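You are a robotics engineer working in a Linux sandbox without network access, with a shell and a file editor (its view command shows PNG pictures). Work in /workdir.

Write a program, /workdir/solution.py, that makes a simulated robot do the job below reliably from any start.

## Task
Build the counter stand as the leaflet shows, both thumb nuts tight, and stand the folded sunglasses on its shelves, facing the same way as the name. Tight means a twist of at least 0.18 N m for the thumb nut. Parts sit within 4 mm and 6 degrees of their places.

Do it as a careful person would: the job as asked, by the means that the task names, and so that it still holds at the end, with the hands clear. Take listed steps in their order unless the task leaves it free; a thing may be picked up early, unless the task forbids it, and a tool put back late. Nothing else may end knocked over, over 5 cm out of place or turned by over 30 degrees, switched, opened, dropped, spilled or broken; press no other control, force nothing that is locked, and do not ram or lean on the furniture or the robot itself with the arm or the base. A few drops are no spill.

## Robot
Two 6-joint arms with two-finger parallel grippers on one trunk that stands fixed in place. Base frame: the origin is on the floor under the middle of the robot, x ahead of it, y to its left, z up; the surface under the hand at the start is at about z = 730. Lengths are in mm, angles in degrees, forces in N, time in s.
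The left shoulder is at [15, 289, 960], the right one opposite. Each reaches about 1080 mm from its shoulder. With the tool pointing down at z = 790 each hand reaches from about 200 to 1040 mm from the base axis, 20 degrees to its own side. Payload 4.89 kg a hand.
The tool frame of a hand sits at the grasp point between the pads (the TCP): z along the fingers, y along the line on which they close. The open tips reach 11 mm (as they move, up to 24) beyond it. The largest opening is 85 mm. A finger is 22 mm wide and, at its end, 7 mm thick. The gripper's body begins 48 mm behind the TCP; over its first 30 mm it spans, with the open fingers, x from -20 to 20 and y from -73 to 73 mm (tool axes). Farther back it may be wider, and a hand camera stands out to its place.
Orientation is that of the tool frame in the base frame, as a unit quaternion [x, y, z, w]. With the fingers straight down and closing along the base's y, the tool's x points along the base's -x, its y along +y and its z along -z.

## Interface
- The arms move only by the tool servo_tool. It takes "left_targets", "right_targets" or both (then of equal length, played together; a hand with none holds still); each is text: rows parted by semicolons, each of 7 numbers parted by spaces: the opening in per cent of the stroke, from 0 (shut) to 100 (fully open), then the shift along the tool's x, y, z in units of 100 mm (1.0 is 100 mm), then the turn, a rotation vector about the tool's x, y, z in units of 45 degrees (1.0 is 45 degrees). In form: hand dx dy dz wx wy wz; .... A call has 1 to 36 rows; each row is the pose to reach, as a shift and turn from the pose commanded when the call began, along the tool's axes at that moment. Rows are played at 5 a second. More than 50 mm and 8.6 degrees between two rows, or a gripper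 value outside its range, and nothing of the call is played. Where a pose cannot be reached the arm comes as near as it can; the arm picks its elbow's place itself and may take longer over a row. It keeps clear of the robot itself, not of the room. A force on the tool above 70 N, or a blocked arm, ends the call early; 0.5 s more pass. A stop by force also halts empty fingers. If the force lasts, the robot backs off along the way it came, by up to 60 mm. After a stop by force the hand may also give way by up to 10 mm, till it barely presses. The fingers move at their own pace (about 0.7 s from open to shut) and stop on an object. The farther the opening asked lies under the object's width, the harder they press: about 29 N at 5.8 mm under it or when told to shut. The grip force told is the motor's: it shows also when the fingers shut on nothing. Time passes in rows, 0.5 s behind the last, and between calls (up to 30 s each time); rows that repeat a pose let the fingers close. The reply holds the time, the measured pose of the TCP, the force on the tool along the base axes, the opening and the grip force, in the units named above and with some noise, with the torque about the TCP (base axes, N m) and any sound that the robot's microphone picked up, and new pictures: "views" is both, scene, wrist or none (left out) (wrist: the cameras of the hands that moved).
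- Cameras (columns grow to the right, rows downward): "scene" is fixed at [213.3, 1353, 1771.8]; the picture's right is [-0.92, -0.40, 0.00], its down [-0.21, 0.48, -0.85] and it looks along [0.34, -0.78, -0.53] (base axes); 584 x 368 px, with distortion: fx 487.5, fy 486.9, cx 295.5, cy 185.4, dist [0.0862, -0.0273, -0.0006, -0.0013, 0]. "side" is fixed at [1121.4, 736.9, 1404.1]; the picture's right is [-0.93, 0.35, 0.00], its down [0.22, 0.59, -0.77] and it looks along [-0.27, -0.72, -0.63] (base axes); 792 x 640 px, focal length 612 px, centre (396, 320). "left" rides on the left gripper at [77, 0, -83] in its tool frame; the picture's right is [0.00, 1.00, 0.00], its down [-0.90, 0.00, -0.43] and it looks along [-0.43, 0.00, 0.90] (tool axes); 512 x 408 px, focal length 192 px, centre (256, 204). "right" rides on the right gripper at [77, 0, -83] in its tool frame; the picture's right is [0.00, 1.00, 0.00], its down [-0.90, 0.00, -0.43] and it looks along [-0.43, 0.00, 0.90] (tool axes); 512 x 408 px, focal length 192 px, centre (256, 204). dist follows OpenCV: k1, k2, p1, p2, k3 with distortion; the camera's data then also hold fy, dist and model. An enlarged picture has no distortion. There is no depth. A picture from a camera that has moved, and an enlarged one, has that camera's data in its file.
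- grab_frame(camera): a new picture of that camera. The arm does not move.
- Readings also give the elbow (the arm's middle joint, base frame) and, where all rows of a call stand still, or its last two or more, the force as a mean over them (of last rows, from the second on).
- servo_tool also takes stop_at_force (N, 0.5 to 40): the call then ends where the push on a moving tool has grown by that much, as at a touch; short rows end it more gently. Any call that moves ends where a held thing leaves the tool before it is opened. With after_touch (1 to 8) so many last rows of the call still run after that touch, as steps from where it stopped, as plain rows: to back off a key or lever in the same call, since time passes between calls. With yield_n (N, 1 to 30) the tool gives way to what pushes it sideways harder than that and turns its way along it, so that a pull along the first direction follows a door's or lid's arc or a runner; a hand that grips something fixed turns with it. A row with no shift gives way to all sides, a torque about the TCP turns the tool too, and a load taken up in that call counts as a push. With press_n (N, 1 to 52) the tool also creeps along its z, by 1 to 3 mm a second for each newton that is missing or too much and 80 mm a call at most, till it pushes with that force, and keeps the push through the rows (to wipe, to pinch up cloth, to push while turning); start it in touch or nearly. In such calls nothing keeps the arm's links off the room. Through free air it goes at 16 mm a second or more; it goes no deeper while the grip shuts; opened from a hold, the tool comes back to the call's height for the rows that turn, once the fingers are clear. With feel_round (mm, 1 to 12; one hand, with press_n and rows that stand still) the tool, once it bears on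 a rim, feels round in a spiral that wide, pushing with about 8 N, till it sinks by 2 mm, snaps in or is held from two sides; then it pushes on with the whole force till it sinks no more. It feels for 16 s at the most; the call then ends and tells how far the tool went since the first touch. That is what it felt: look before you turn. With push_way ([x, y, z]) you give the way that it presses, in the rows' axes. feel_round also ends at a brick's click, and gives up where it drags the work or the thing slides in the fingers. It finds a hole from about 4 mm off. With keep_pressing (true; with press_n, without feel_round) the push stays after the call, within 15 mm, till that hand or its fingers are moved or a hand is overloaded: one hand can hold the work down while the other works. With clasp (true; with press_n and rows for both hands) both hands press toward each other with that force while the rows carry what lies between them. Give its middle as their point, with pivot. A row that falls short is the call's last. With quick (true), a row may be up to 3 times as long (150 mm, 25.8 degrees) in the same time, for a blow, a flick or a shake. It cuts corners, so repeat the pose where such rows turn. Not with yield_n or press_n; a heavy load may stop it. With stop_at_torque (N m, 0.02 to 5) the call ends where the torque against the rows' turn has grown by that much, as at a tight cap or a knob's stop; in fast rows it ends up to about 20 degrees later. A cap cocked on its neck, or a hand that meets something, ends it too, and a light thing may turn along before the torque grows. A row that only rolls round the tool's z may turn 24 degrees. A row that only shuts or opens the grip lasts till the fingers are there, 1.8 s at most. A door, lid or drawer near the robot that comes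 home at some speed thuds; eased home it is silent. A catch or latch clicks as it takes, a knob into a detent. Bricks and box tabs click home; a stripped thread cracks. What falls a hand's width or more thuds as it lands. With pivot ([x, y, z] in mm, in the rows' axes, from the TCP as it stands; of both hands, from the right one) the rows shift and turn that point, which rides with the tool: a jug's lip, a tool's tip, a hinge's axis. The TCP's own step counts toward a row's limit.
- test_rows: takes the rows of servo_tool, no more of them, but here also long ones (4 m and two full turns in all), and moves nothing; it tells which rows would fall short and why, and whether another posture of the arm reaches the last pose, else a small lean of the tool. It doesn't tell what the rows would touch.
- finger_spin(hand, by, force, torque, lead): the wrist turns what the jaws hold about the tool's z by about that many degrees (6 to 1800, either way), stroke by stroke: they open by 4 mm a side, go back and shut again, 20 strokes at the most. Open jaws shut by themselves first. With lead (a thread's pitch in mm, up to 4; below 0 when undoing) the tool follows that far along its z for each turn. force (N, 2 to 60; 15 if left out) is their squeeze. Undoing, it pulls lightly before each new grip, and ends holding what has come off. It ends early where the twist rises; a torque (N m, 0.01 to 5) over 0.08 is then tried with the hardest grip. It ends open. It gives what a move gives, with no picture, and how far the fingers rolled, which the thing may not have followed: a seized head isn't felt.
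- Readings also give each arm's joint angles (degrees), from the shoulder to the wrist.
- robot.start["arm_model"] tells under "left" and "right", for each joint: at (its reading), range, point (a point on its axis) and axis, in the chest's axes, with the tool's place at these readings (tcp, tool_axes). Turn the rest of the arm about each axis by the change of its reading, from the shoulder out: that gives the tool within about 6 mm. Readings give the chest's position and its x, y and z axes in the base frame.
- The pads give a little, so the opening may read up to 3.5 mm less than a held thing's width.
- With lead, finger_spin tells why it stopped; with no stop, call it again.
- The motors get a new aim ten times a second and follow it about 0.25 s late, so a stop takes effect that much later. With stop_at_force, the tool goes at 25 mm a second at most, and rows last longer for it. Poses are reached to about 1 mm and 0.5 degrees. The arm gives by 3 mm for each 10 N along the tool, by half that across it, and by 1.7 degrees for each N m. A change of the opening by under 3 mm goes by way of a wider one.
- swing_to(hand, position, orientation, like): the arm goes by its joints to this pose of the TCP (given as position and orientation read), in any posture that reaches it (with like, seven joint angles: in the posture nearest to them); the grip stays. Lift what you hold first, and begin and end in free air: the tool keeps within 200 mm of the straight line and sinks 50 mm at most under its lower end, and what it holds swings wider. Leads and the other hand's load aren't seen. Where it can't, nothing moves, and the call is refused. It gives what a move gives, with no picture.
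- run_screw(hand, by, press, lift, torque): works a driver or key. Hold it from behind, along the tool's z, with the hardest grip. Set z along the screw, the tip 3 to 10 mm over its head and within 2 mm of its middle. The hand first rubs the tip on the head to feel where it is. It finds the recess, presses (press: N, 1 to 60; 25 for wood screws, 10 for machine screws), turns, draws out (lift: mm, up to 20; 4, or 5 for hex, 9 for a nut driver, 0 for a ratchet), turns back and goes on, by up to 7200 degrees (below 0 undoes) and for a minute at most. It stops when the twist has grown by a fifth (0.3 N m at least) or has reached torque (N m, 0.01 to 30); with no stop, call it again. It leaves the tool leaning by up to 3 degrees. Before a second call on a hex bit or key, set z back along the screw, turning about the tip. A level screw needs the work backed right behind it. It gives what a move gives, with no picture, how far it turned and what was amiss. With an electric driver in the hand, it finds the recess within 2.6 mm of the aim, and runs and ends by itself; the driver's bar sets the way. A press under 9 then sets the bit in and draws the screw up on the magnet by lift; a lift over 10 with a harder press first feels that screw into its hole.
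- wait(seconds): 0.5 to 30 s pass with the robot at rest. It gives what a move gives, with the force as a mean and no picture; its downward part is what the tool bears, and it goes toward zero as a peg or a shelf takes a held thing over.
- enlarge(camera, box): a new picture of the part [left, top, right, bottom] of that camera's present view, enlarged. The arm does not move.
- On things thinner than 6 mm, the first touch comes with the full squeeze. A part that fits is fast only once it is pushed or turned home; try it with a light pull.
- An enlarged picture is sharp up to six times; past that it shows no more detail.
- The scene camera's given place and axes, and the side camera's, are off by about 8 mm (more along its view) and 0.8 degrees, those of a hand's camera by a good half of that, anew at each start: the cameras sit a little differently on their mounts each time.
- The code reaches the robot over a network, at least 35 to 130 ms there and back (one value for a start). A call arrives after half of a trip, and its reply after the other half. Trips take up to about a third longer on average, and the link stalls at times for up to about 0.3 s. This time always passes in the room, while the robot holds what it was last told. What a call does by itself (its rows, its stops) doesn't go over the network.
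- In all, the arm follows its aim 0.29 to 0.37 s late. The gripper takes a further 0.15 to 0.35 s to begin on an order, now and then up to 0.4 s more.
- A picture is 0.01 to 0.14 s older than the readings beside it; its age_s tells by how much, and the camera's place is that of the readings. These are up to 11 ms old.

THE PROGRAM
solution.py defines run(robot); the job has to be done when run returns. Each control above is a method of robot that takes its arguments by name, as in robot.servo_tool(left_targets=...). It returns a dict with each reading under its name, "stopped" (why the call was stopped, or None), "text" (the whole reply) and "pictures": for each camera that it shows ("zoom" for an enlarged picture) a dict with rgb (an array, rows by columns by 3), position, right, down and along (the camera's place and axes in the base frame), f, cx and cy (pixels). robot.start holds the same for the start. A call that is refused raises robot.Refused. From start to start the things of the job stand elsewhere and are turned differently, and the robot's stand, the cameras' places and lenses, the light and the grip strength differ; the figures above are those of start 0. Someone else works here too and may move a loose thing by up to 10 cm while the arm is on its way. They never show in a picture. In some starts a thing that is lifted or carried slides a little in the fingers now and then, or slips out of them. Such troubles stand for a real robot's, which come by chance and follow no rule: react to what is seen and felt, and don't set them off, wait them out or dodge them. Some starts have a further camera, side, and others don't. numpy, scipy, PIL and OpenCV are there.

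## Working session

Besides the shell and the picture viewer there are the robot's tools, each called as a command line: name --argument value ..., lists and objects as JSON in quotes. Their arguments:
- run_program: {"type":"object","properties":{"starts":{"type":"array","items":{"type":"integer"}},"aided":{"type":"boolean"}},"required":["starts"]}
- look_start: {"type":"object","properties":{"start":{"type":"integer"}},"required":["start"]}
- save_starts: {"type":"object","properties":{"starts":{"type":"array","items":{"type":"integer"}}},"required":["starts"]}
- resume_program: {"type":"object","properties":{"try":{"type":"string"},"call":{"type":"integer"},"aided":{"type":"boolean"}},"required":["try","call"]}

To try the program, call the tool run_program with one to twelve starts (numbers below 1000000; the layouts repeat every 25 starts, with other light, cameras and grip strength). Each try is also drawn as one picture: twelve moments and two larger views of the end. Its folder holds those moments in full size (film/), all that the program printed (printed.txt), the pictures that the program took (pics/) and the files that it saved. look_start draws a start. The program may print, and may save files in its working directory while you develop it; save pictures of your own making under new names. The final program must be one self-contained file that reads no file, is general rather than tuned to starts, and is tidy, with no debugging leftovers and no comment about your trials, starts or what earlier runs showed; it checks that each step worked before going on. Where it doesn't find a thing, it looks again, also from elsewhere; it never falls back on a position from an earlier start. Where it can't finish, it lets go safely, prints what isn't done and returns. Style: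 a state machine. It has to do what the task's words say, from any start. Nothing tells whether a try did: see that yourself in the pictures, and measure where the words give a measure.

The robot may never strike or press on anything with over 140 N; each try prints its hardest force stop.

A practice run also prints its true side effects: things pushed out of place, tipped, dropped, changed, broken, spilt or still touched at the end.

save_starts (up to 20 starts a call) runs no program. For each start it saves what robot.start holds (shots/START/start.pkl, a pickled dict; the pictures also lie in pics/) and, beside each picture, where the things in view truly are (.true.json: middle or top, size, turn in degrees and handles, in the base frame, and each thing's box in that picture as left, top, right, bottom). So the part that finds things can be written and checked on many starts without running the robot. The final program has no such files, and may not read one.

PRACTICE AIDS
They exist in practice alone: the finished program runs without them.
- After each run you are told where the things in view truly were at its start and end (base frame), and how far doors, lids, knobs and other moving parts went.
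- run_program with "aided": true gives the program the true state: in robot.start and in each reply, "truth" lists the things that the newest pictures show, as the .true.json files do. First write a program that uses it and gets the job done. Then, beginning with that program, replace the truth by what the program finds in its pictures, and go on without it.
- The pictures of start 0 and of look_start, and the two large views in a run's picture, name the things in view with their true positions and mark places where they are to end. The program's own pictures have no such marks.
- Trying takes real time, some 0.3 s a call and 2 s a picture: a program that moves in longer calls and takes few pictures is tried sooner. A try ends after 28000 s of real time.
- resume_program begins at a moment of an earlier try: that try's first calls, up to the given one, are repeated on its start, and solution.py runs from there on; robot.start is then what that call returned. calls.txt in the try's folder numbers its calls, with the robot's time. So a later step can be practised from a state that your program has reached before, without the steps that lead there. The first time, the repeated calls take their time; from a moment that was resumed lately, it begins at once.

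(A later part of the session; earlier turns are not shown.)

```bash
cd /workdir; cat src/a_geometry.py src/b_arm.py src/c_parts.py
```

```text
"""Builds the counter stand and stands the sunglasses on it.

Lengths are in mm, angles in degrees, forces in N. A frame is a 4 x 4 matrix; a box is the
matrix that maps the cube [-1, 1]^3 onto it. Leading array axes broadcast throughout.
"""
import copy
import functools
import itertools
from dataclasses import dataclass, field, replace

import cv2
import numpy as np
from scipy.spatial import ConvexHull
from scipy.spatial.transform import Rotation

# ---------------------------------------------------------------------------- geometry

X, Y, Z = np.eye(3)
CUBE = np.array(list(itertools.product((-1.0, 1.0), repeat=3)))
inv = np.linalg.inv


def frame(place=(0, 0, 0), turn=(0, 0, 0)):
    """Frames from places and rotation vectors."""
    place, turn = np.broadcast_arrays(np.asarray(place, float), np.asarray(turn, float))
    axes = Rotation.from_rotvec(np.radians(turn).reshape(-1, 3)).as_matrix()
    out = np.zeros(place.shape[:-1] + (4, 4))
    out[..., :3, :3] = axes.reshape(place.shape[:-1] + (3, 3))
    out[..., :3, 3] = place
    out[..., 3, 3] = 1
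    return out


def about(axis, angles):
    return frame(turn=np.multiply.outer(angles, axis))


def along(axis, lengths):
    return frame(np.multiply.outer(lengths, axis))


def frame_of_axes(place, x, y, z):
    out = frame(place)
    out[:3, :3] = Rotation.from_matrix(np.column_stack([x, y, z])).as_matrix()
    return out


def place_of(frames):
    return frames[..., :3, 3]


def turn_of(frames):
    vectors = Rotation.from_matrix(frames[..., :3, :3].reshape(-1, 3, 3)).as_rotvec()
    return np.degrees(vectors).reshape(frames.shape[:-2] + (3,))


def length(vectors):
    return np.linalg.norm(vectors, axis=-1)


def unit(vectors):
    return vectors / np.maximum(length(vectors), 1e-9)[..., None]


def apart(a, b):
    """Distance and angle between frames."""
    step = inv(a) @ b
    return length(place_of(step)), length(turn_of(step))


def close(a, b, distance, angle):
    return np.all(np.less(apart(a, b), (distance, angle)))


def blend(a, b, shares):
    """Frames on the straight way from a to b."""
    step = inv(a) @ b
    return a @ frame(np.multiply.outer(shares, place_of(step)), np.multiply.outer(shares, turn_of(step)))


def carry(frames, points):
    """Points (n x 3) taken out of each of the frames."""
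    return points @ np.swapaxes(frames[..., :3, :3], -1, -2) + frames[..., None, :3, 3]


def box(*spans):
    """A box from its span along each axis: (low, high), or half its size about zero."""
    low, high = np.array([s if np.ndim(s) else (-s, s) for s in spans], float).T
    out = np.diag([*(high - low) / 2, 1.0])
    out[:3, 3] = (low + high) / 2
    return out


def bar(start, end, half_width, half_thickness):
    """A box between two points (y, z), half_width wide along x."""
    dy, dz = np.subtract(end, start)
    lie = frame((0, *start), X * np.degrees(np.arctan2(dz, dy)))
    return lie @ box(half_width, (0, np.hypot(dy, dz)), half_thickness)


def clearance(groups, obstacles, enough=30.0):
    """The least gap between each group of boxes and the obstacles, at most `enough`."""
    shape, groups = groups.shape[:-3], groups.reshape((-1,) + groups.shape[-3:])
    least = np.full(len(groups), float(enough))
    if not len(groups) or not len(obstacles):
        return least.reshape(shape)
    middle, extent = place_of(groups), np.abs(groups[..., :3, :3]).sum(-1) + enough
    for obstacle in obstacles:
        spread = np.abs(obstacle[:3, :3]).sum(-1)
        group, member = np.nonzero((np.abs(middle - obstacle[:3, 3]) < extent + spread).all(-1))
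        if len(group):
            np.minimum.at(least, group, gap(groups[group, member], obstacle))
    return least.reshape(shape)


def gap(boxes, other):
    """The gaps between boxes and one other box, by separating axes (below zero: overlap)."""
    half = length(other[:3, :3].T)
    axes = other[:3, :3] / half
    offset = (place_of(boxes) - other[:3, 3]) @ axes
    edges = np.swapaxes(boxes[:, :3, :3], 1, 2) @ axes
    own = unit(edges)
    fixed = np.broadcast_to(np.eye(3), own.shape)
    normals = np.concatenate([own, fixed, unit(np.cross(own[:, :, None], fixed[:, None])).reshape(-1, 9, 3)], 1)
    gaps = (np.abs(normals @ offset[..., None])[..., 0] - np.abs(normals) @ half
            - np.abs(normals @ np.swapaxes(edges, 1, 2)).sum(-1))
    return np.where(length(normals) > 0.5, gaps, -np.inf).max(1)


def first_hit(starts, rays, boxes):
    """After how many of its own lengths each ray meets a box (inf: never)."""
    nearest = np.full(np.broadcast_shapes(starts.shape, rays.shape)[:-1], np.inf)
    for inverse in inv(boxes):
        origin, way = carry(inverse, starts), rays @ inverse[:3, :3].T
        way = np.where(np.abs(way) < 1e-9, 1e-9, way)
        low, high = (-1 - origin) / way, (1 - origin) / way
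        enter, leave = np.maximum(np.minimum(low, high).max(-1), 0), np.maximum(low, high).min(-1)
        nearest = np.where(enter < leave, np.minimum(nearest, enter), nearest)
    return nearest


def hidden(eyes, points, boxes, slack=0.8):
    """Whether boxes lie between each eye and the points, ending over `slack` short of them."""
    rays = eyes[..., None, :] - points
    return first_hit(points + slack * unit(rays), rays, boxes) < 1


def grown(boxes, margin):
    out = boxes.copy()
    out[..., :3, :3] *= 1 + margin / np.linalg.norm(boxes[..., :3, :3], axis=-2, keepdims=True)
    return out


# ---------------------------------------------------------------------------- the arms

UPPER_ARM, FOREARM, WRIST_OFFSET, WRIST_LINK, HAND_LENGTH = 425.0, 392.0, 134.0, 100.0, 242.0
JOINT_LOW = np.array([-120, -70, 12, -55, 18, -170])
JOINT_HIGH = np.array([120, 105, 155, 262, 162, 170])
STROKE = 85.0
TABLE_HEIGHT = 730.0
CAMERA_MOUNT = frame_of_axes((77, 0, -83), Y, (-0.9027, 0, -0.4303), (-0.4303, 0, 0.9027))
TRUNK = box((-150, 150), 520, (0, 820))


def finger_reach(opening):
    """How far the finger tips stand beyond the TCP."""
    return np.sqrt(57.15 ** 2 - (opening / 2 - 5.5) ** 2) - 32.85


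@functools.cache
def gripper_boxes(opening):
    """The gripper in the tool frame; the two pads come first."""
    y, tip = opening / 2, finger_reach(opening)
    knuckle = (57 + 0.07 * opening, -63 - 0.28 * opening)
    finger = np.array([box(11, (y, y + 7), (tip - 38, tip)),
                       bar((y + 7, tip - 24), (y + 24, tip - 51), 13, 5),
                       box(14, (y + 1, y + 30), (tip - 57, tip - 40)),
                       bar((y + 25, tip - 51), knuckle, 14, 7),
                       bar((13, -77), (y + 7, tip - 46), 20, 6)])
    fingers = np.stack([finger, about(Z, 180) @ finger], 1).reshape(-1, 4, 4)
    body = [box(20, 63, (-92, -62)), box(31, 36, (-80, -60)), box(38, 42, (-150, -78)),
            box((-56, -30), 18, (-124, -84)), box((37, 75), 8, (-130, -102)), CAMERA_MOUNT @ box(15, 15, (-30, -3))]
    return np.concatenate([fingers, body])


class Arm:
    """One arm: its kinematics, its readings and the pose that it was last told.

    `load` is the thing in its hand, `grip` the grip meant for it and `hold` the tool's frame as seen in the thing's.
    `errors` are the shift and turn of its camera on the mount.
    """

    def __init__(self, name, start):
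        self.name = name
        self.side = 1 if name == "left" else -1
        chest = np.round(start["chest position"])
        self.base = chest + start["arm_model"][name]["point"][0]
        self.errors = np.zeros(6)
        self.table_tone = np.zeros(3, np.float32)
        self.landmarks = []
        self.load = self.grip = self.hold = None
        self.read(start)
        self.command = self.tool
        self.opening = STROKE

    def read(self, reply):
        def value(key):
            return np.array(reply[f"{self.name}_{key}"], float)

        self.tool = frame(value("position"), np.degrees(Rotation.from_quat(value("orientation")).as_rotvec()))
        self.joints = np.delete(value("joint angles"), 2)
        self.width, self.squeeze = float(value("gripper_width")), float(value("finger_force"))
        self.force, self.torque = value("force"), value("torque")

    @property
    def holding(self):
        return self.width > 1.5 and self.squeeze > 2.5

    def turn_load(self, turn):
        """Takes the load to be turned within its own outline."""
        self.hold, self.grip = inv(turn) @ self.hold, replace(self.grip, tool=inv(turn) @ self.grip.tool)

    def follow_slide(self):
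        """Takes the load to have slid to a grip near by that is as wide as the fingers now stand, if there is one."""
        for grip in self.load.shape.grips:
            if abs(grip.width - self.width) < 2 and close(grip.tool, self.hold, 45, 8):
                self.grip, self.hold = grip, grip.tool
                return

    def solve(self, tools):
        """Joint angles for tool frames, and their distance from the limits (below zero: out of reach)."""
        x, z = tools[..., :3, 0], tools[..., :3, 2]
        wrist = place_of(tools) - HAND_LENGTH * z - self.base
        radius = np.maximum(length(wrist[..., :2]), WRIST_OFFSET + 1)
        heading = np.arctan2(wrist[..., 1], wrist[..., 0]) + self.side * np.arcsin(WRIST_OFFSET / radius)
        ahead = np.stack([np.cos(heading), np.sin(heading), 0 * heading], -1)
        bend = np.arccos(np.clip(-self.side * (z * np.cross(Z, ahead)).sum(-1), -1, 1))
        pitch = np.arctan2(-z[..., 2], (z * ahead).sum(-1))
        link = np.sin(pitch)[..., None] * ahead + np.cos(pitch)[..., None] * Z
        rest = wrist - WRIST_LINK * link
        out, up = (rest * ahead).sum(-1), rest[..., 2]
        cosine = (out ** 2 + up ** 2 - UPPER_ARM ** 2 - FOREARM ** 2) / (2 * UPPER_ARM * FOREARM)
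        elbow = np.arccos(np.clip(cosine, -1, 1))
        shoulder = np.arctan2(out, up) - np.arctan2(FOREARM * np.sin(elbow), UPPER_ARM + FOREARM * np.cos(elbow))
        roll = np.arctan2(self.side * (np.cross(link, x) * z).sum(-1), -(link * x).sum(-1))
        joints = np.degrees(np.stack([-self.side * heading, shoulder, elbow,
                                      shoulder + elbow + np.pi / 2 - pitch, bend, roll], -1))
        return joints, np.minimum(joints - JOINT_LOW, JOINT_HIGH - joints).min(-1)

    def links(self, joints):
        """The tool frames for joint angles, and the boxes of the arm's links."""
        q, s = np.moveaxis(joints, -1, 0), self.side
        upper = frame(self.base) @ about(Z, -s * q[0]) @ about(Y, q[1])
        fore = upper @ along(Z, UPPER_ARM) @ about(Y, q[2])
        wrist = fore @ along(Z, FOREARM) @ about(Y, 90 - q[3])
        hand = wrist @ frame((0, -s * WRIST_OFFSET, WRIST_LINK)) @ about(Z, s * (q[4] - 90)) @ about(Y, 90)
        tools = hand @ about(Z, -s * q[5]) @ along(Z, HAND_LENGTH)
        inward = along(Y, -s * WRIST_OFFSET)
        boxes = [upper @ inward @ box(62, 68, (-60, UPPER_ARM + 60)), fore @ box(62, 68, 62),
                 fore @ box(46, 52, (0, FOREARM + 46)), wrist @ box(46, 75, 46),
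                 wrist @ inward @ box(44, 52, (-62, 60)), hand @ box(44, 44, (-62, 95))]
        return tools, np.stack(boxes, -3)

    def boxes(self, joints, hand_boxes):
        """The boxes of the arm's links and of what rides on its tool frame."""
        tools, links = self.links(joints)
        return np.concatenate([links, tools[..., None, :, :] @ hand_boxes], -3)

    def body(self):
        """The boxes of the arm and its gripper as they stand."""
        return self.boxes(self.solve(self.tool)[0], gripper_boxes(min(round(self.width), STROKE)))


# ---------------------------------------------------------------------------- the parts
# Each part's frame has its origin at the bottom, z up and the front towards -y.

PICK_SLACK, RELEASE_SLACK = 18.0, 10.0
LYING_LEANS = [side * lean for side in (-1, 1) for lean in range(45, 136, 15)]


@dataclass(eq=False)
class Grip:
    """A way to hold a part: the tool frame in the part's frame."""
    tool: np.ndarray
    width: float
    cost: float = 0.0
    spot: tuple = (0, 0, 0)
    slack: float = PICK_SLACK
    skew: np.ndarray = field(default_factory=frame)

    @property
    def slant(self):
        return length(turn_of(self.skew))

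    def opening(self, releasing=False):
        return min(self.width + (min(self.slack, RELEASE_SLACK) if releasing else self.slack), STROKE)

    def leaned(self, angle):
        """The grip turned about the line on which it closes."""
        turn = frame(self.spot, self.tool[:3, 1] * angle) @ frame(np.negative(self.spot))
        return replace(self, tool=turn @ self.tool)

    def taken(self):
        """The grip as the hand comes to it, before the closing fingers turn the part square."""
        return replace(self, tool=self.skew @ self.tool)


def grips_across(axis, width, spots, bites, cost=0.0, leans=range(-180, 180, 15)):
    """Grips that close along `axis` on the spots (place, cost), with the tips `bites` past them."""
    way = Y if axis[2] else -Z
    start = frame_of_axes((0, 0, 0), np.cross(axis, way), axis, way)
    turns = (start @ about(Y, list(leans))[:, None] @ about(Z, [0, 180])).reshape(-1, 4, 4)
    return [Grip(tool, width, cost + extra + 0.04 * (max(bites) - bite), spot)
            for spot, extra in spots for bite in bites
            for tool in frame(spot) @ turns @ along(Z, bite - finger_reach(width))]


def tools_of(grips):
    return np.array([grip.tool for grip in grips]).reshape(-1, 4, 4)


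def prism(radius, span, sides=12):
    """Boxes whose union is a regular prism about z, with its corners at the radius."""
    slab = box(radius * np.cos(np.pi / sides), radius * np.sin(np.pi / sides), span)
    return list(about(Z, np.arange(sides // 2) * 360 / sides) @ slab)


def inside(points, boxes):
    if not len(boxes):
        return np.zeros(len(points), bool)
    return (np.abs(carry(inv(boxes), points)) < 1).all(-1).any(0)


def steps_along(half, spacing):
    """Evenly spread points on the line from -half to half."""
    count = int(np.ceil(2 * length(half) / spacing))
    return np.outer((np.arange(count) + 0.5) / count * 2 - 1, half)


def box_edges(solids, hollows=(), spacing=3.0):
    """The outer edges of the solids less the hollows: rows of a point and the normals on its two sides."""
    rows = []
    for shape, axis in itertools.product([*solids, *hollows], range(3)):
        way, first, second = np.roll(shape[:3, :3].T, -axis, 0)
        signs = np.array(list(itertools.product((-1, 1), repeat=2)))
        for corner in signs @ [first, second]:
            points = shape[:3, 3] + corner + steps_along(way, spacing)
            probes = [points + 0.2 * side for side in signs @ unit(np.array([first, second]))]
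            filled = np.array([inside(probe, solids) & ~inside(probe, hollows) for probe in probes])
            normals = -signs[filled.argmax(0), :, None] * unit(np.array([first, second]))
            rows.append(np.concatenate([points[:, None], normals], 1)[filled.sum(0) == 1])
    return np.concatenate(rows)


def rim_edges(middle, first, second, facing, outer=1, count=32, power=2.0):
< truncated lines 356-367 >
...  normals = about(Z, [-7.5, 7.5])[:, :3, 0]
    return np.concatenate([np.array([(radius, 0, z), *normals]) @ np.swapaxes(turns, 1, 2) for z in heights])


def box_faces(solids, spacing):
    """The surface of the solids: rows of a point and its normal, as long as the area that it stands for."""
    rows = []
    for shape, axis, sign in itertools.product(solids, range(3), (-1, 1)):
        out, first, second = np.roll(shape[:3, :3].T, -axis, 0)
        grid = (steps_along(first, spacing)[:, None] + steps_along(second, spacing)).reshape(-1, 3)
        points = shape[:3, 3] + sign * out + grid
        normal = sign * unit(out) * length(first) * length(second) / len(grid)
        rows += [(point, normal) for point in points[~inside(points + 0.2 * unit(normal), solids)]]
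    return np.array(rows)


class Shape:
    """What is known of one kind of thing: its solids, its looks and the ways to hold it."""

    def __init__(self, solids, colour, edges=None, faces=None, hull=None, grips=(), symmetry=1, rests=None):
        self.solids = np.array(solids)
        self.colour = colour
        self.hull = self.solids if hull is None else np.array(hull)
        self.corners = carry(self.hull, CUBE).reshape(-1, 3)
        self.middle = (self.corners.min(0) + self.corners.max(0)) / 2
        self.radius = length(self.corners - self.middle).max()
        self.edges = box_edges(solids) if edges is None else edges
        self.faces = box_faces(solids, self.radius / 10) if faces is None else faces
        self.tall = np.ptp(self.corners[:, 2]) > 60
        self.turns = about(Z, np.arange(symmetry) * 360 / symmetry)
        self.grips = self.admitted(grips)
        self.rests = rests or self.stable_rests()

    def admitted(self, grips):
        """The grips at which nothing but the pads meets the part."""
        if not grips:
            return []
        opened = np.array([gripper_boxes(grip.opening()) for grip in grips])
        shut = np.array([gripper_boxes(grip.width)[2:] for grip in grips])
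        boxes = np.concatenate([opened, along(Z, -20) @ opened, shut], 1)
        tools = tools_of([grip.taken() for grip in grips])
        return list(itertools.compress(grips, clearance(tools[:, None] @ boxes, self.hull, 2) > 0.5))

    def stable_rests(self):
        """The ways in which the part may come to lie on a level surface, upright first."""
        volumes = np.abs(np.linalg.det(self.solids))
        centre = volumes @ place_of(self.solids) / volumes.sum()
        planes = ConvexHull(carry(self.solids, CUBE).reshape(-1, 3)).equations
        heights = -planes @ (*centre, 1)
        rests = [frame()]
        for height, (*down, offset) in sorted(zip(heights, planes.tolist())):
            stable = height < 40 and (planes @ (*(centre + height * np.array(down)), 1)).max() < 1e-3
            if stable and all(((rest @ self.turns)[:, 2, :3] @ down).min() > -0.85 for rest in rests):
                turn = Rotation.align_vectors([-Z], [down])[0].as_rotvec(degrees=True)
                rests.append(frame(-offset * Z, turn))
        return rests


def post(height):
    spots = [((0, 0, height - 14), 0), ((0, 0, height - 30), 0.15)] + [((0, 0, 60), 0.5)] * (height > 100)
    tenon = [((0, 0, height + 10), 0)]
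    grips = [grip for axis in (X, Y) for grip in
             grips_across(axis, 18, spots, [10]) + grips_across(axis, 10.6, tenon, [6], 1.0)
             + grips_across(axis, 18, [((0, 0, z), 0) for z in (height - 14, 52, 20)], [-3, 1, 5], 1.0, LYING_LEANS)]
    body = [box(7, 7, (0, 3)), box(9, 9, (3, height)), box(5.5, 5.5, (height, height + 16.3)),
            box(3.8, 3.8, (height + 16.3, height + 19))]
    edges = np.concatenate([box_edges(body, spacing=2.5), limb_edges(2.85, height + np.arange(21, 30, 1.5))])
    hull = [box(9, 9, (0, height)), box(5.3, 5.3, (height, height + 18)), box(2.8, 2.8, (height + 17, height + 31))]
    return Shape(body, "maple", edges, hull=hull, grips=grips, symmetry=4)


def stud():
    """The end of a post, in the frame of the nut that is tight on it."""
    edges = np.concatenate([limb_edges(2.85, np.arange(1, 9.5, 0.4)), rim_edges(11 * Z, 2.1 * X, 2.1 * Y, Z, count=16)])
    return Shape(prism(2.6, (0, 9)) + prism(1.9, (9, 11)), None, edges)


def upright():
    spots = [((0, 0, 162), 0), ((0, 0, 140), 0.2), ((0, 0, 105), 0.6)]
    body = [box(7, 7, (0, 3)), box(9, 9, (3, 175)), box(7, 7, (175, 178))]
    grips = [grip for axis, cost in ((Y, 0), (X, 0.1)) for grip in
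             grips_across(axis, 18, spots, [10], cost)
             + grips_across(axis, 18, [((0, 0, z), 0) for z in (140, 90)], [-3, 1, 5], 1.0, LYING_LEANS)]
    groove = box((2.5, 9), 2.6, (28, 175))
    return Shape(body, "black", box_edges(body, [groove]), hull=[box(9, 9, (0, 178))], grips=grips)


def shelf():
    lips = [box(79, span, (6, 12)) for span in ((-54, -50.5), (-21.5, -18))]
    solids = [box(12, 12, (0, 20)), box(13.3, (-18, 12), (0, 6)), box(79, (-54, -18), (0, 6)), *lips]
    grips = (grips_across(X, 24, [((0, 0, 14), 0)], [2, 6])
             + grips_across(Y, 66, [((0, -21, 8), 0)], [-1, 2, 5], 0.3)
             + grips_across(Y, 36, [((x, -36, 8), 0) for x in (-60, -36, 36, 60)], [-1, 2, 5], 3.0))
    return Shape(solids, "black", box_edges(solids, [box(6.2, 6.2, (0, 20))], 2.5), grips=grips)


def nut():
    grips = (grips_across(Y, 27.3, [((0, 0, 10), 0)], [5], 3.0, range(90, 271, 15))
             + grips_across(Y, 16.6, [((0, 0, 2), 0)], [2.2], 3.0, [180])
             + grips_across(Y, 27.3, [((0, 0, 15), 0)], [6], 2.0, [0]))
    for lean in range(-60, 61, 10):
        bite = (11 - 11 * np.sin(np.radians(abs(lean)))) / np.cos(np.radians(lean))
        grips += grips_across(Y, 27.3, [((0, 0, 15), 0)], [bite], abs(lean) / 40, [lean])
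    rims = [(16, 13.7, Z, 1), (4.5, 13.7, -Z, 1), (0, 8.3, -Z, 1), (16, 3.2, Z, -1), (0, 3.2, -Z, -1)]
    edges = [rim_edges(z * Z, radius * X, radius * Y, facing, outer) for z, radius, facing, outer in rims]
    edges.append(limb_edges(13.7, range(6, 16)))
    return Shape(prism(13.5, (4.5, 16)) + prism(8, (0, 4.5)), "brass", np.concatenate(edges),
                 hull=[box(13.6, 13.6, (5, 16)), box(9, 9, (0, 5))], grips=grips, symmetry=14)


def mirror():
    """Unless the mirror lies flat, its faces look like the table, and only its rim has a colour of its own."""
    spots = [((0, 0, 116), 0)] + [((x, 0, 116), 0.3) for x in (-22, 22)] + [
        ((x, 0, z), 0.8) for x in (-44, 44) for z in (116, 70)]
    rim = [((x, 0, 124), 0.6) for x in (-32, 32)]
    grips = grips_across(Y, 4, spots, [10]) + grips_across(Y, 4, rim, [7], leans=range(-70, 71, 5))
    panel = [box(58.5, 2, (0, 130))]
    faces = box_faces(panel, 3)
    return Shape(panel, "glass", faces=faces[faces[:, 1, 1] == 0], grips=grips, symmetry=2,
                 rests=[frame(), frame(58.5 * Z, 90 * Y)])


def board():
    spots = [((x, 0, 19), abs(x) / 50) for x in (-62, -30, 0, 30, 62)]
    fallen = grips_across(Z, 32, [((x, 0, 16), 0) for x in (-64, -30, 30, 64)], [0, 8], 2.0)
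    return Shape([box(80, 14, (0, 32))], "maple", grips=grips_across(Y, 28, spots, [2, 10]) + fallen)


def sunglasses(colour, height, squareness):
    temple = np.array([bar((0, 32.5), (92, 32), 1.5, 3.5), bar((92, 32), (125, 3), 1.5, 3)])
    frame_parts = along(Z, height / 2 - 21.5) @ np.array([
        *frame((70, 11, 0), 87.7 * Z) @ temple, *frame((-70, 6, 0), -87.5 * Z) @ temple, box(7, 3, (24.5, 33.5)),
        box((65, 71.5), 3, (26.5, 37)), box((-71.5, -65), 3, (26.5, 37)), box((67, 70), (3, 9.5), (29, 36))])
    rims = [rim_edges((x, y, height / 2), (30.5 - inset) * X, (height / 2 - inset) * Z, np.sign(y) * Y,
                      outer, 32, squareness)
            for x in (-36, 36) for y in (-2.5, 2.5) for inset, outer in ((0, 1), (5, -1))]
    edges = np.concatenate(rims + [box_edges(frame_parts, spacing=5)])
    faces = np.concatenate([np.stack([edges[:, 0] - 1.5 * edges[:, 3 - side], edges[:, side]], 1) for side in (1, 2)])
    lenses = [frame((x, 0, height / 2)) @ box(wide, 1, high) for x in (-36, 36) for wide, high in ((24, 7), (15, 14))]
    grips = [grip for x, depth in ((-54, 12), (-24, 19), (0, 18.3), (36, 17), (54, 16))
             for grip in grips_across(Y, depth, [((x, depth / 2 - 3, 32), abs(x) / 100)], [10])]
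    grips += [replace(grip, slack=8, cost=grip.cost + 0.8) for grip in grips]
    grips += grips_across(Z, height, [((x, 0, height / 2), 0) for x in (-36, 36)], [1.5, 8], 2.0)
    return Shape([*frame_parts, *lenses], colour, edges, faces, grips=grips,
                 hull=[box(71.5, (-3, 16), (27, 43)), box(66, (-3, 16), (0, 27))])


def socket_block(size, places, colour):
    """A slab with square holes; the colour "pit" is that of the holes."""
    slab = [box(size[0] / 2, size[1] / 2, (0, size[2]))]
    holes = [frame((x, y, size[2])) @ box(9.2, 9.2, (-1, 0)) for x, y in places]
    mouths = box_edges(slab, holes, 1.6)[len(box_edges(slab, spacing=1.6)):]
    edges = np.concatenate([box_edges(slab, spacing=6), mouths])
    return Shape(slab, colour, edges, box_faces(holes, 5) if colour == "pit" else None)


def pads():
    """The light plates of the open fingers, in the tool frame, with the edges that face the camera."""
    tip = finger_reach(STROKE)
    plates = list(about(Z, [0, 180]) @ box(11, STROKE / 2 + np.array([1.7, 6.8]), (tip - 36.9, tip - 2.8)))
    edges = box_edges(plates, spacing=1.0)
    return Shape(plates, None, edges[edges[:, 0, 0] > 10.9])


def easel():
    sheet = [about(X, -30) @ box(210, (0, 3), (0, 308))]
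    stand = [bar((156, 262), (280, 0), 210, 2), box(209, (64, 230), (0, 100))]
    return Shape(sheet + stand, "paper", box_edges(sheet, spacing=12), box_faces(sheet, 22))


FOOT_HOLES = np.array([(-88, -6), (88, -6), (-62, 48), (62, 48)], float)
FOOT_HEIGHT = 36.0
FOOT = socket_block((340, 140, FOOT_HEIGHT), FOOT_HOLES, "pit")
BLOCK = socket_block((160, 204, 26), [(-45, -71.5), (45, -71.5), (-45, 3.5), (45, 3.5)], "slate")
BLOCK_PLACES = [("short post", frame((-45, -71.5, 6))), ("long post", frame((45, -71.5, 6))),
                ("mirror", frame((0, 81, 6))),
                ("upright", frame((-45, 3.5, 6))), ("upright", frame((45, 3.5, 6), 180 * Z))]
SHORT_POST, LONG_POST, STUD, UPRIGHT, SHELF, NUT = post(70), post(125), stud(), upright(), shelf(), nut()
MIRROR, BOARD, EASEL, PADS = mirror(), board(), easel(), pads()
FLAT_MIRROR, HELD_MIRROR = Shape(MIRROR.solids, "glass", rests=[frame(2 * Z, 90 * X)]), Shape(MIRROR.solids, None)
SHAPES = {"easel": EASEL, "foot": FOOT, "block": BLOCK, "short post": SHORT_POST, "long post": LONG_POST,
          "upright": UPRIGHT, "mirror": MIRROR, "orange glasses": sunglasses("orange", 44, 3.6), "nut": NUT,
          "board": BOARD, "shelf": SHELF, "white glasses": sunglasses("white", 42, 2.25)}


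@dataclass
class Mark:
    """Columns of points on a face, whose brightness differs from that `aside` of them by more than `contrast`.

    The marks are the board's lettering and holes, the bevel at the mirror's foot and the upright's groove.
    """
    points: np.ndarray
    aside: np.ndarray
    inward: np.ndarray
    contrast: float


def flips(height, turns):
    """The ways to turn a part that leave its outline as it is."""
    middle = along(Z, height / 2)
    return (middle @ about(X, [0, 180])[:, None] @ about(Z, turns) @ inv(middle)).reshape(-1, 4, 4)


def lies_flat(pose):
    """Whether the mirror faces upward."""
    return abs(pose[2, 1]) > 0.6


def upper_face(pose):
    """The level frame in the middle of a lying mirror's upper face, with x toward its top edge."""
    x = unit(pose[:3, 2] * (1, 1, 0))
    return frame_of_axes(carry(pose, MIRROR.middle[None])[0] + 2 * Z, x, np.cross(Z, x), Z)


@functools.cache
def mirror_levers():
    """Grips that come at a slant to the edges of a lying mirror, and lever it square as they lift it."""
    spots = [*itertools.product((-50, 50), range(13, 130, 26)), *itertools.product(range(-46, 47, 23), (8, 122))]
    grips = grips_across(Y, 4, [(x * X + z * Z, 0) for x, z in spots], [6])
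    return MIRROR.admitted([
        replace(grip, slack=22, skew=frame(grip.spot, tilt * grip.tool[:3, 0]) @ frame(-grip.spot))
        for grip in grips if unit(MIRROR.middle - grip.spot) @ grip.tool[:3, 2] > 0.3
        for tilt in (-40, -32, -20, 0, 20, 32, 40)])


MIRROR_LYING = frame_of_axes((-65, 0, -2), Y, Z, X)
PRESSES = [Grip(about(Z, roll) @ about(Y, 180 + lean) @ along(Z, -finger_reach(75) - abs(lean) / 5),
                width=75, cost=abs(lean) / 15, slack=0) for roll in range(0, 360, 45) for lean in (0, -25, 25)]
FLIPS = {"board": flips(32, [0, 180]), "mirror": flips(130, [0]), "upright": flips(178, [0, 90, 180, 270])}
MARKS = {"board": [Mark(np.array([[(x, -14, z) for x in range(-52, 49)] for z in range(10, 23)]), 4 * X, Y, 0.018)]
         + [Mark(np.array([[(side * x, y, 0) for x in range(60, 65)] for y in range(-5, 6)]), 14 * side * X, Z, 0.1)
            for side in (-1, 1)],
         "mirror": [Mark(np.array([[(x, 2 * side, 3) for x in range(-50, 51)]]), 2.5 * Z, -side * Y, 0.3)
                    for side in (-1, 1)],
         "upright": [Mark(np.array([[(9, 0, z + row) for z in span] for row in range(4)]), 5.7 * side * Y, -X, 0.12)
                     for span in (range(40, 136, 4), range(154, 170, 2)) for side in (-1, 1)]}


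@dataclass(eq=False)
class Thing:
    """A thing on the table, or on its `carrier`, from which it comes free when lifted by `rise`.

    It is `unsure` while its marks have yet to tell which way round it is.
    """
    name: str
    pose: np.ndarray
    carrier: "Thing" = None
    rise: float = 15.0
    unsure: bool = False

    @property
    def shape(self):
        return SHAPES[self.name]

    @property
    def corners(self):
        return carry(self.pose, self.shape.corners)

    @property
    def hull(self):
        return self.pose @ self.shape.hull

    def move_to(self, place):
        self.pose, self.carrier, self.rise = place.pose, place.carrier, place.rise


@dataclass(eq=False)
class Step:
    """One part going to its seat (in the foot's frame), which it enters `entry` higher up.

    `supports` are the numbers of the steps whose parts it goes on, if not on the foot.
    """
    name: str
    seat: np.ndarray
    entry: float
    supports: tuple = ()


STEPS = [Step("short post", frame((-88, -6, 8)), 28), Step("long post", frame((88, -6, 8)), 28),
         Step("shelf", frame((-88, -6, 78)), 31, (0,)), Step("shelf", frame((88, -6, 133)), 31, (1,)),
         Step("nut", frame((-88, -6, 98)), 11, (2,)), Step("nut", frame((88, -6, 153)), 11, (3,)),
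         Step("upright", frame((-62, 48, 8)), 28), Step("upright", frame((62, 48, 8), 180 * Z), 28),
         Step("mirror", frame((0, 48, 36)), 150, (6, 7)), Step("board", frame((0, 48, 174)), 12, (6, 7)),
         Step("orange glasses", frame((-88, -48.5, 84)), 6, (2,)),
         Step("white glasses", frame((88, -48.5, 139)), 6, (3,))]
```

```bash
cd /workdir; cat src/g_job.py
```

```text
# ---------------------------------------------------------------------------- the job

SNUG, TIGHT = 0.1, 0.26
ROUNDS = 24


class Job(Cell):
    """The state machine: each state does its work and returns the next one."""

    def __init__(self, robot):
        super().__init__(robot)
        self.done, self.tight, self.first_pictures = {}, [], []
        self.step = self.thing = self.plan = self.origin = self.last_seen = None
        self.rounds = 0

    def work(self):
        """Runs the states. Trouble, a refused call or any other fault leads to recovery."""
        state = self.survey
        while state:
            try:
                state = state()
            except Exception as trouble:
                print(f"{state.__name__}: {trouble}")
                self.rounds += 1
                self.setbacks += [self.plan] * bool(self.plan)
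                state = self.recover if self.rounds < ROUNDS else self.give_up

    @property
    def holder(self):
        return next((arm for arm in self.arms if arm.load), None)

    def seat(self, step):
        return self.foot.pose @ step.seat

    def seated(self, thing):
        """The thing as it would be in the present step's seat."""
        return Thing(thing.name, self.seat(self.step), self.foot, self.step.entry + 5)

    def sits(self, thing, step, height=3):
        misses = inv(self.seat(step)) @ thing.pose @ thing.shape.turns
        x, y, z = place_of(misses[0])
        square = length(turn_of(misses)).min() < (15 if thing.shape is NUT else 7)
        return np.hypot(x, y) < 6 and abs(z) < height and square

    def survey(self):
        """Finds the table and everything on it."""
        self.things, self.first_pictures = [], []
        pictures = self.first_pictures
        for arm in self.arms:
            self.find_pads(self.look(arm, carry(arm.tool, PADS.corners)))
        for aside in (0, 70, -70):
            pictures += self.sweep(aside)
            self.find_table(pictures)
            if self.calibrate(pictures):
                for name in SHAPES:
                    self.discover(name, pictures, fallen=aside < 0 and bool(SHAPES[name].grips))
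                if not any(self.lacking(step.name) for step in STEPS):
                    break
        if not self.named("foot"):
            raise Trouble("the foot is not to be seen")
        return self.align_cameras

    def align_cameras(self):
        """Takes close pictures of the foot from all sides, to learn how the hand cameras are mounted."""
        points, pictures = carry(self.foot.pose, FOOT.corners * (0.8, 1, 1)), self.first_pictures
        for arm in self.arms:
            tools = [STRAIGHT_DOWN]
            for slants, distance in [((10, 0, 20), 230)] + 2 * [((40, 30), 260), ((25, 10), 170)]:
                def novel(_, options):
                    return -np.minimum(apart(options[:, None], np.array(tools))[1].min(1), 100) / 40

                if self.observe(arm, points, slants, (distance, distance + 60), novel):
                    pictures.append(self.look(arm, points))
                    tools.append(arm.tool)
            self.park(arm)
        if not self.calibrate(pictures):
            raise Trouble("the pictures of the foot do not agree")
        self.step, self.first_pictures = STEPS[0], []
        return self.choose

    def choose(self):
        """Goes on to the first open step, and plans the way of its part."""
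        for self.step in (step for step in STEPS if step not in self.done):
            things = [thing for thing in self.named(self.step.name) if thing not in self.done.values()]
            things = [thing for thing in things if thing.carrier is self.foot] or things
            if not things:
                return self.give_up
            first = things[0]
            if self.sits(first, self.step) and not first.unsure and (first.shape is not NUT or first in self.tight):
                self.done[self.step], self.rounds, self.setbacks = first, 0, []
                continue
            if first.shape is BOARD and first.unsure:
                self.thing = first
                return self.identify
            plans = {Planner(self, thing, self.step).from_table(): thing for thing in things}
            self.plan = best_of(plans)
            self.rounds += 1 if self.plan else ROUNDS // 3
            if self.rounds >= ROUNDS:
                return self.give_up
            self.thing = plans[self.plan]
            if not self.plan:
                return self.miss(self.thing, "is out of reach where it was seen")
            return self.slide if self.plan.action == "slide" else self.approach
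        return self.inspect

    def identify(self):
        """Looks at the part from one side after another, till its marks tell which way round it is."""
        thing, holder, turns = self.thing, self.holder, FLIPS[self.thing.name]
        marks, votes, likely = MARKS[thing.name], np.zeros(len(turns)), np.ones(len(turns), bool)
        self.park(*self.arms)
        for distance in (260, 200, 260, 340, 200):
            if holder:
                self.show(holder, turns[votes.argmax(), :3, :3] @ marks[0].inward)
            faces = np.concatenate([(thing.pose @ turns[likely])[:, :3, :3] @ mark.inward for mark in marks])
            pictures = self.view(thing.corners, (55, 45, 65), distance + np.array([0, 100, 220]),
                                 lambda rays, _: 4 * (1 - (rays @ faces.T).max(1)))
            if holder:
                pictures.append(self.look(holder, thing.corners))
                self.measure_hold(holder, pictures)
            elif not self.relocate(thing, pictures):
                return self.miss(thing)
            votes += [self.markings(thing, pose, pictures) for pose in thing.pose @ turns]
            likely = votes > votes.max() - 0.3
            if likely.sum() == 1:
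                turn = turns[likely][0]
                thing.pose, thing.unsure = thing.pose @ turn, False
                if holder:
                    holder.turn_load(turn)
                    self.origin.pose = self.origin.pose @ turn
                return self.carry_on if holder else self.choose
        raise Trouble(f"it can't be made out which way round the {thing.name} is")

    def approach(self):
        """Brings the open hand before the part and looks whether it is still there."""
        arm, grip, thing = self.plan.arm, self.plan.grip, self.thing
        self.park(self.other(arm))
        self.travel(arm, thing.pose @ grip.taken().tool @ along(Z, -STAND_OFF), grip.opening())
        planned = thing.pose
        if not self.relocate(thing, [self.look(arm, np.concatenate([thing.corners, place_of(planned) + 35 * CUBE]))]):
            return self.miss(thing)
        if thing.shape is NUT:
            thing.pose = frame(place_of(thing.pose) - place_of(planned)) @ planned
        return self.take if close(thing.pose, planned, 7, 5) else self.choose

    def slide(self):
        """Slides the mirror, which lies too flat to be gripped, with the finger tips pressed on it."""
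        arm, press, thing = self.plan.arm, self.plan.grip, self.thing
        start, goal = (face @ press.tool for face in (upper_face(thing.pose), self.plan.pose))
        self.park(self.other(arm))
        self.travel(arm, start @ along(Z, -STAND_OFF), press.width)
        self.settle(arm, start @ along(Z, -30), 1.5, 1)
        if self.glide(arm, start @ along(Z, 5), 4, stop_at_force=5):
            goal[2, 3] = arm.command[2, 3]
            self.press(arm, blend(arm.command, goal, np.clip(np.arange(-2, 34) / 32, 0, 1)), 10)
            thing.pose = self.plan.pose @ MIRROR_LYING
        self.glide(arm, arm.command @ along(Z, -STAND_OFF))
        self.last_seen = place_of(upper_face(thing.pose))
        return self.search

    def take(self):
        """Grips the part and lifts it free."""
        arm, grip, thing = self.plan.arm, self.plan.grip, self.thing
        self.close_in(arm, thing.pose @ grip.taken().tool)
        fit = self.measure(self.expected(thing, 2), [self.look(arm, thing.corners, 0.3)], thing)
        if fit.sight > 0.25 and (fit.agreement < 0.05 or apart(fit.pose, thing.pose)[0] > 5):
            raise Trouble(f"the {thing.name} is no longer between the fingers")
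        if thing.shape is NUT and self.sits(thing, self.step, 9):
            arm.grip = grip
            return self.tighten
        self.origin = replace(thing)
        self.clasp(arm, thing, grip)
        thing.carrier, thing.rise = None, Thing.rise
        self.glide(arm, along(Z, self.origin.rise) @ arm.command, 10)
        return self.carry_on

    def carry_on(self):
        """Plans the way on for the part as it is held."""
        arm = self.holder
        if self.thing.unsure:
            return self.identify
        self.park(self.other(arm))
        self.plan = Planner(self, self.thing, self.step).onward({arm: ([arm.grip], np.zeros(1))})
        if not self.plan:
            return self.put_back
        return {"seat": self.mount, "put down": self.put_down, "hand over": self.hand_over}[self.plan.action]

    def put_down(self):
        """Lays the part where a hand can take it afresh."""
        self.set_down(self.holder, self.plan.pose)
        self.thing.pose = self.plan.pose
        return self.choose

    def put_back(self):
        """Returns the part to where it was taken from or, if that is out of reach, to a free spot on the table."""
        arm, thing = self.holder, self.thing
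        poses = np.concatenate([[self.origin.pose], self.free_spots(thing)])
        costs = visit_costs(arm, poses, [arm.grip], self.obstacles(thing), self.origin.rise, True)[:, 0]
        elsewhere = np.isinf(costs[0]) and np.isfinite(costs).any()
        place = Thing(thing.name, poses[costs.argmin()]) if elsewhere else self.origin
        self.set_down(arm, place.pose, place.rise - 5 if place.carrier else 0)
        thing.move_to(place)
        return self.choose

    def hand_over(self):
        """Passes the part to the other hand."""
        giver, grip, thing = self.holder, self.plan.next_grip, self.thing
        taker = self.other(giver)
        self.travel(giver, self.plan.pose @ giver.hold)
        self.travel(taker, thing.pose @ grip.tool @ along(Z, -STAND_OFF), grip.opening())
        self.measure_hold(giver, [self.look(arm, thing.corners) for arm in self.arms])
        self.close_in(taker, thing.pose @ grip.tool)
        self.clasp(taker, thing, grip)
        self.let_go(giver)
        self.rounds += 1
        return self.carry_on if self.rounds < ROUNDS else self.give_up

    def mount(self):
        """Aims the part at what it goes on, and lowers it into its seat."""
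        arm, step, thing, seat = self.holder, self.step, self.thing, self.seat(self.step)
        offset = inv(seat) @ self.plan.pose
        drop = offset[2, 3]
        arm.turn_load(about(Z, -turn_of(offset)[2]))
        pictures = self.hover(arm, along(Z, drop) @ seat, step.entry - drop, place_of(seat) + step.entry * Z)
        if not close(arm.hold, arm.grip.tool, 9, 8):
            raise Trouble(f"the {thing.name} has shifted in the hand")
        mouth = self.measure_mouth(pictures)
        if "glasses" in thing.name:
            self.lay(arm, frame(place_of(seat - mouth) / 2) @ mouth, 3)
        elif thing.shape is NUT:
            self.insert(arm, mouth, mouth, step.entry, 8)
            return self.tighten
        elif drop:
            self.insert(arm, along(Z, drop + 7) @ mouth, along(Z, drop + 7) @ seat, step.entry - drop - 7, 2)
        else:
            self.insert(arm, mouth, seat if step.supports else mouth, step.entry, 2.5)
        return self.release

    def measure_mouth(self, pictures):
        """The present step's seat, put where the parts that it goes on are seen to stand."""
        step, seat, shifts = self.step, self.seat(self.step), []
        for support, nominal in ([(self.done[STEPS[number]], self.seat(STEPS[number])) for number in step.supports]
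                                 or [(self.foot, self.foot.pose)]):
            guess = Guess(support.shape, nominal, nominal @ along(Z, 14), np.array([1, 1, 0.5, 1.5, 1.5, 1.5]))
            if support.shape is FOOT:
                guess = Guess(FOOT, nominal, seat, np.array([1.5, 1.5, 0.5, 0, 0, 0.3]))
            fit = self.measure(guess, pictures, support)
            if fit.sight > 0.2 and fit.agreement < 0 and fit.quality < 0.4:
                self.last_seen = place_of(seat)
                raise Trouble(f"the {support.name} is not in its place")
            shifts.append(fit.pose @ inv(nominal))
        left, right = (carry(shift @ seat, np.array([(x, 0, step.entry)]))[0]
                       for shift, x in ((shifts[0], -62), (shifts[-1], 62)))
        x = unit((right - left) * (1, 1, 0))
        mouth = frame_of_axes((left + right) / 2 - step.entry * Z, x, np.cross(Z, x), Z)
        if step.name == "nut":
            mouth = self.measure(Guess(STUD, mouth, mouth, np.array([1.5, 1.5, 0.3, 0, 0, 0])), pictures).pose
        return mouth

    def tighten(self):
        """Turns the nut stroke by stroke: lightly till it is snug, then slowly with the full grip."""
        arm = self.plan.arm
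        arm.load, grip, seat = None, arm.grip, self.seat(self.step)
        axis = seat @ about(Z, turn_of(inv(seat) @ arm.tool @ inv(grip.tool))[2])
        obstacles = np.concatenate([self.obstacles(self.thing), self.other(arm).body()])
        first, last = stroke_range(arm, axis @ along(Z, 1), grip, obstacles)

        def swing(end, pace, sink, **options):
            start = turn_of(inv(axis) @ arm.command @ inv(grip.tool))[2]
            shares = np.linspace(0, 1, int(abs(end - start) / pace) + 2)[1:]
            poses = axis @ along(Z, 2 - sink * shares) @ about(Z, start + shares * (end - start))
            return self.play(arm, poses @ grip.tool, **options)

        stops = 0
        for turned in range(0, 4500, first - last):
            self.set_fingers(arm, grip.opening(releasing=True))
            swing(first, 22, 0, quick=True)
            firm = stops or turned > 2800
            self.set_fingers(arm, 0 if firm else grip.width - 3.5)
            if not arm.holding or abs(arm.width - grip.width) > 4:
                raise Trouble("the nut is not on its post")
            stopped = (swing(last, 3, 1, stop_at_torque=TIGHT) if firm else
                       swing(last, 20, 1.5, quick=True, stop_at_torque=SNUG))
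            stops = stops + 1 if stopped else 0
            if stops == 3:
                self.tight.append(self.thing)
                return self.release
        self.thing.move_to(self.seated(self.thing))
        raise Trouble("the nut does not come tight")

    def release(self):
        """Lets go, and looks whether the part sits in its place."""
        arm, thing = self.plan.arm, self.thing
        thing.move_to(self.seated(thing))
        self.let_go(arm)
        found = self.relocate(thing, [self.look(hand, thing.corners, 0.25) for hand in self.arms])
        self.park(self.other(arm))
        return self.choose if found else self.miss(thing)

    def inspect(self):
        """Looks the finished stand over."""
        self.park(*self.arms)
        corners = np.concatenate([thing.corners for thing in self.done.values()])
        pictures = self.view(corners, (45, 55, 35), (360, 440, 520))
        for step, thing in self.done.items():
            fit = self.measure(self.expected(thing, 2), pictures, thing)
            if thing.shape is not MIRROR and fit.sight > 0.5 and not fit.plausible:
                self.step = step
                return self.miss(self.done.pop(step))
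        print("The stand is built and the sunglasses stand on it.")
        return None

    def miss(self, thing, finding="is not where it was expected"):
        print(f"the {thing.name} {finding}")
        self.thing, self.last_seen = thing, place_of(thing.pose)
        return self.search

    def search(self):
        """Looks for a missing part round the place where it was last seen, then all over the table."""
        thing = self.thing
        self.park(*self.arms)
        ring = (*self.last_seen[:2], self.table + 30) + CUBE * (140, 140, 30)
        pictures = self.view(ring, (20, 35, 5, 50), (360, 440, 520))
        for aside, enough in ((None, 0.35), (0, FOUND), (70, 0)):
            if aside is not None:
                pictures += self.sweep(aside)
            for base in self.named("foot") + self.named("block"):
                fit = self.measure(self.expected(base, 1), pictures, base)
                if fit.sight > 0.3 and fit.agreement < 0.1 and fit.quality < 0.4:
                    self.relocate(base, pictures)
            if self.holder:
                self.last_seen = None
                return self.carry_on
            if self.relocate(thing, pictures, fallen=True):
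                nearer = self.view(thing.corners, (35, 20, 50), 170 + thing.shape.radius + np.array([0, 80, 160]))
                if self.relocate(thing, nearer + pictures[:2], fallen=True) > enough:
                    self.last_seen = None
                    return self.choose
        return self.give_up

    def recover(self):
        """Draws the empty hands back after trouble, and takes the work up again."""
        for arm in self.arms:
            arm.command = arm.tool
        for arm in self.arms:
            dropped = arm.load and not arm.holding
            if dropped:
                thing, arm.load, self.last_seen = arm.load, None, place_of(arm.load.pose)
                places = [self.origin, self.seated(thing)]
                thing.move_to(min(places, key=lambda place: length((place_of(place.pose) - self.last_seen)[:2])))
            elif arm.load:
                arm.grip = replace(arm.grip, tool=arm.hold)
            others = np.concatenate([self.obstacles(), self.other(arm).body()])
            if dropped or not arm.load and clearance(arm.body(), others) < 25:
                self.set_fingers(arm, max(arm.opening, min(arm.width + RELEASE_SLACK, STROKE)))
                self.glide(arm, arm.command @ along(Z, -STAND_OFF), stop_at_force=15)
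        if not self.step:
            return self.survey
        if self.last_seen is not None:
            return self.search
        if not self.holder:
            return self.choose
        return self.carry_on if len(self.setbacks) % 3 else self.put_back

    def give_up(self):
        """Puts back what is held, clears the hands and tells what is left undone."""
        for _ in range(3):
            try:
                self.recover()
                if self.holder:
                    self.put_back()
                self.park(*self.arms)
                break
            except Exception as trouble:
                print(f"give_up: {trouble}")
        print("Not done:", ", ".join(step.name for step in STEPS if step not in self.done) or "the last check")
        return None


def run(robot):
    Job(robot).work()
```

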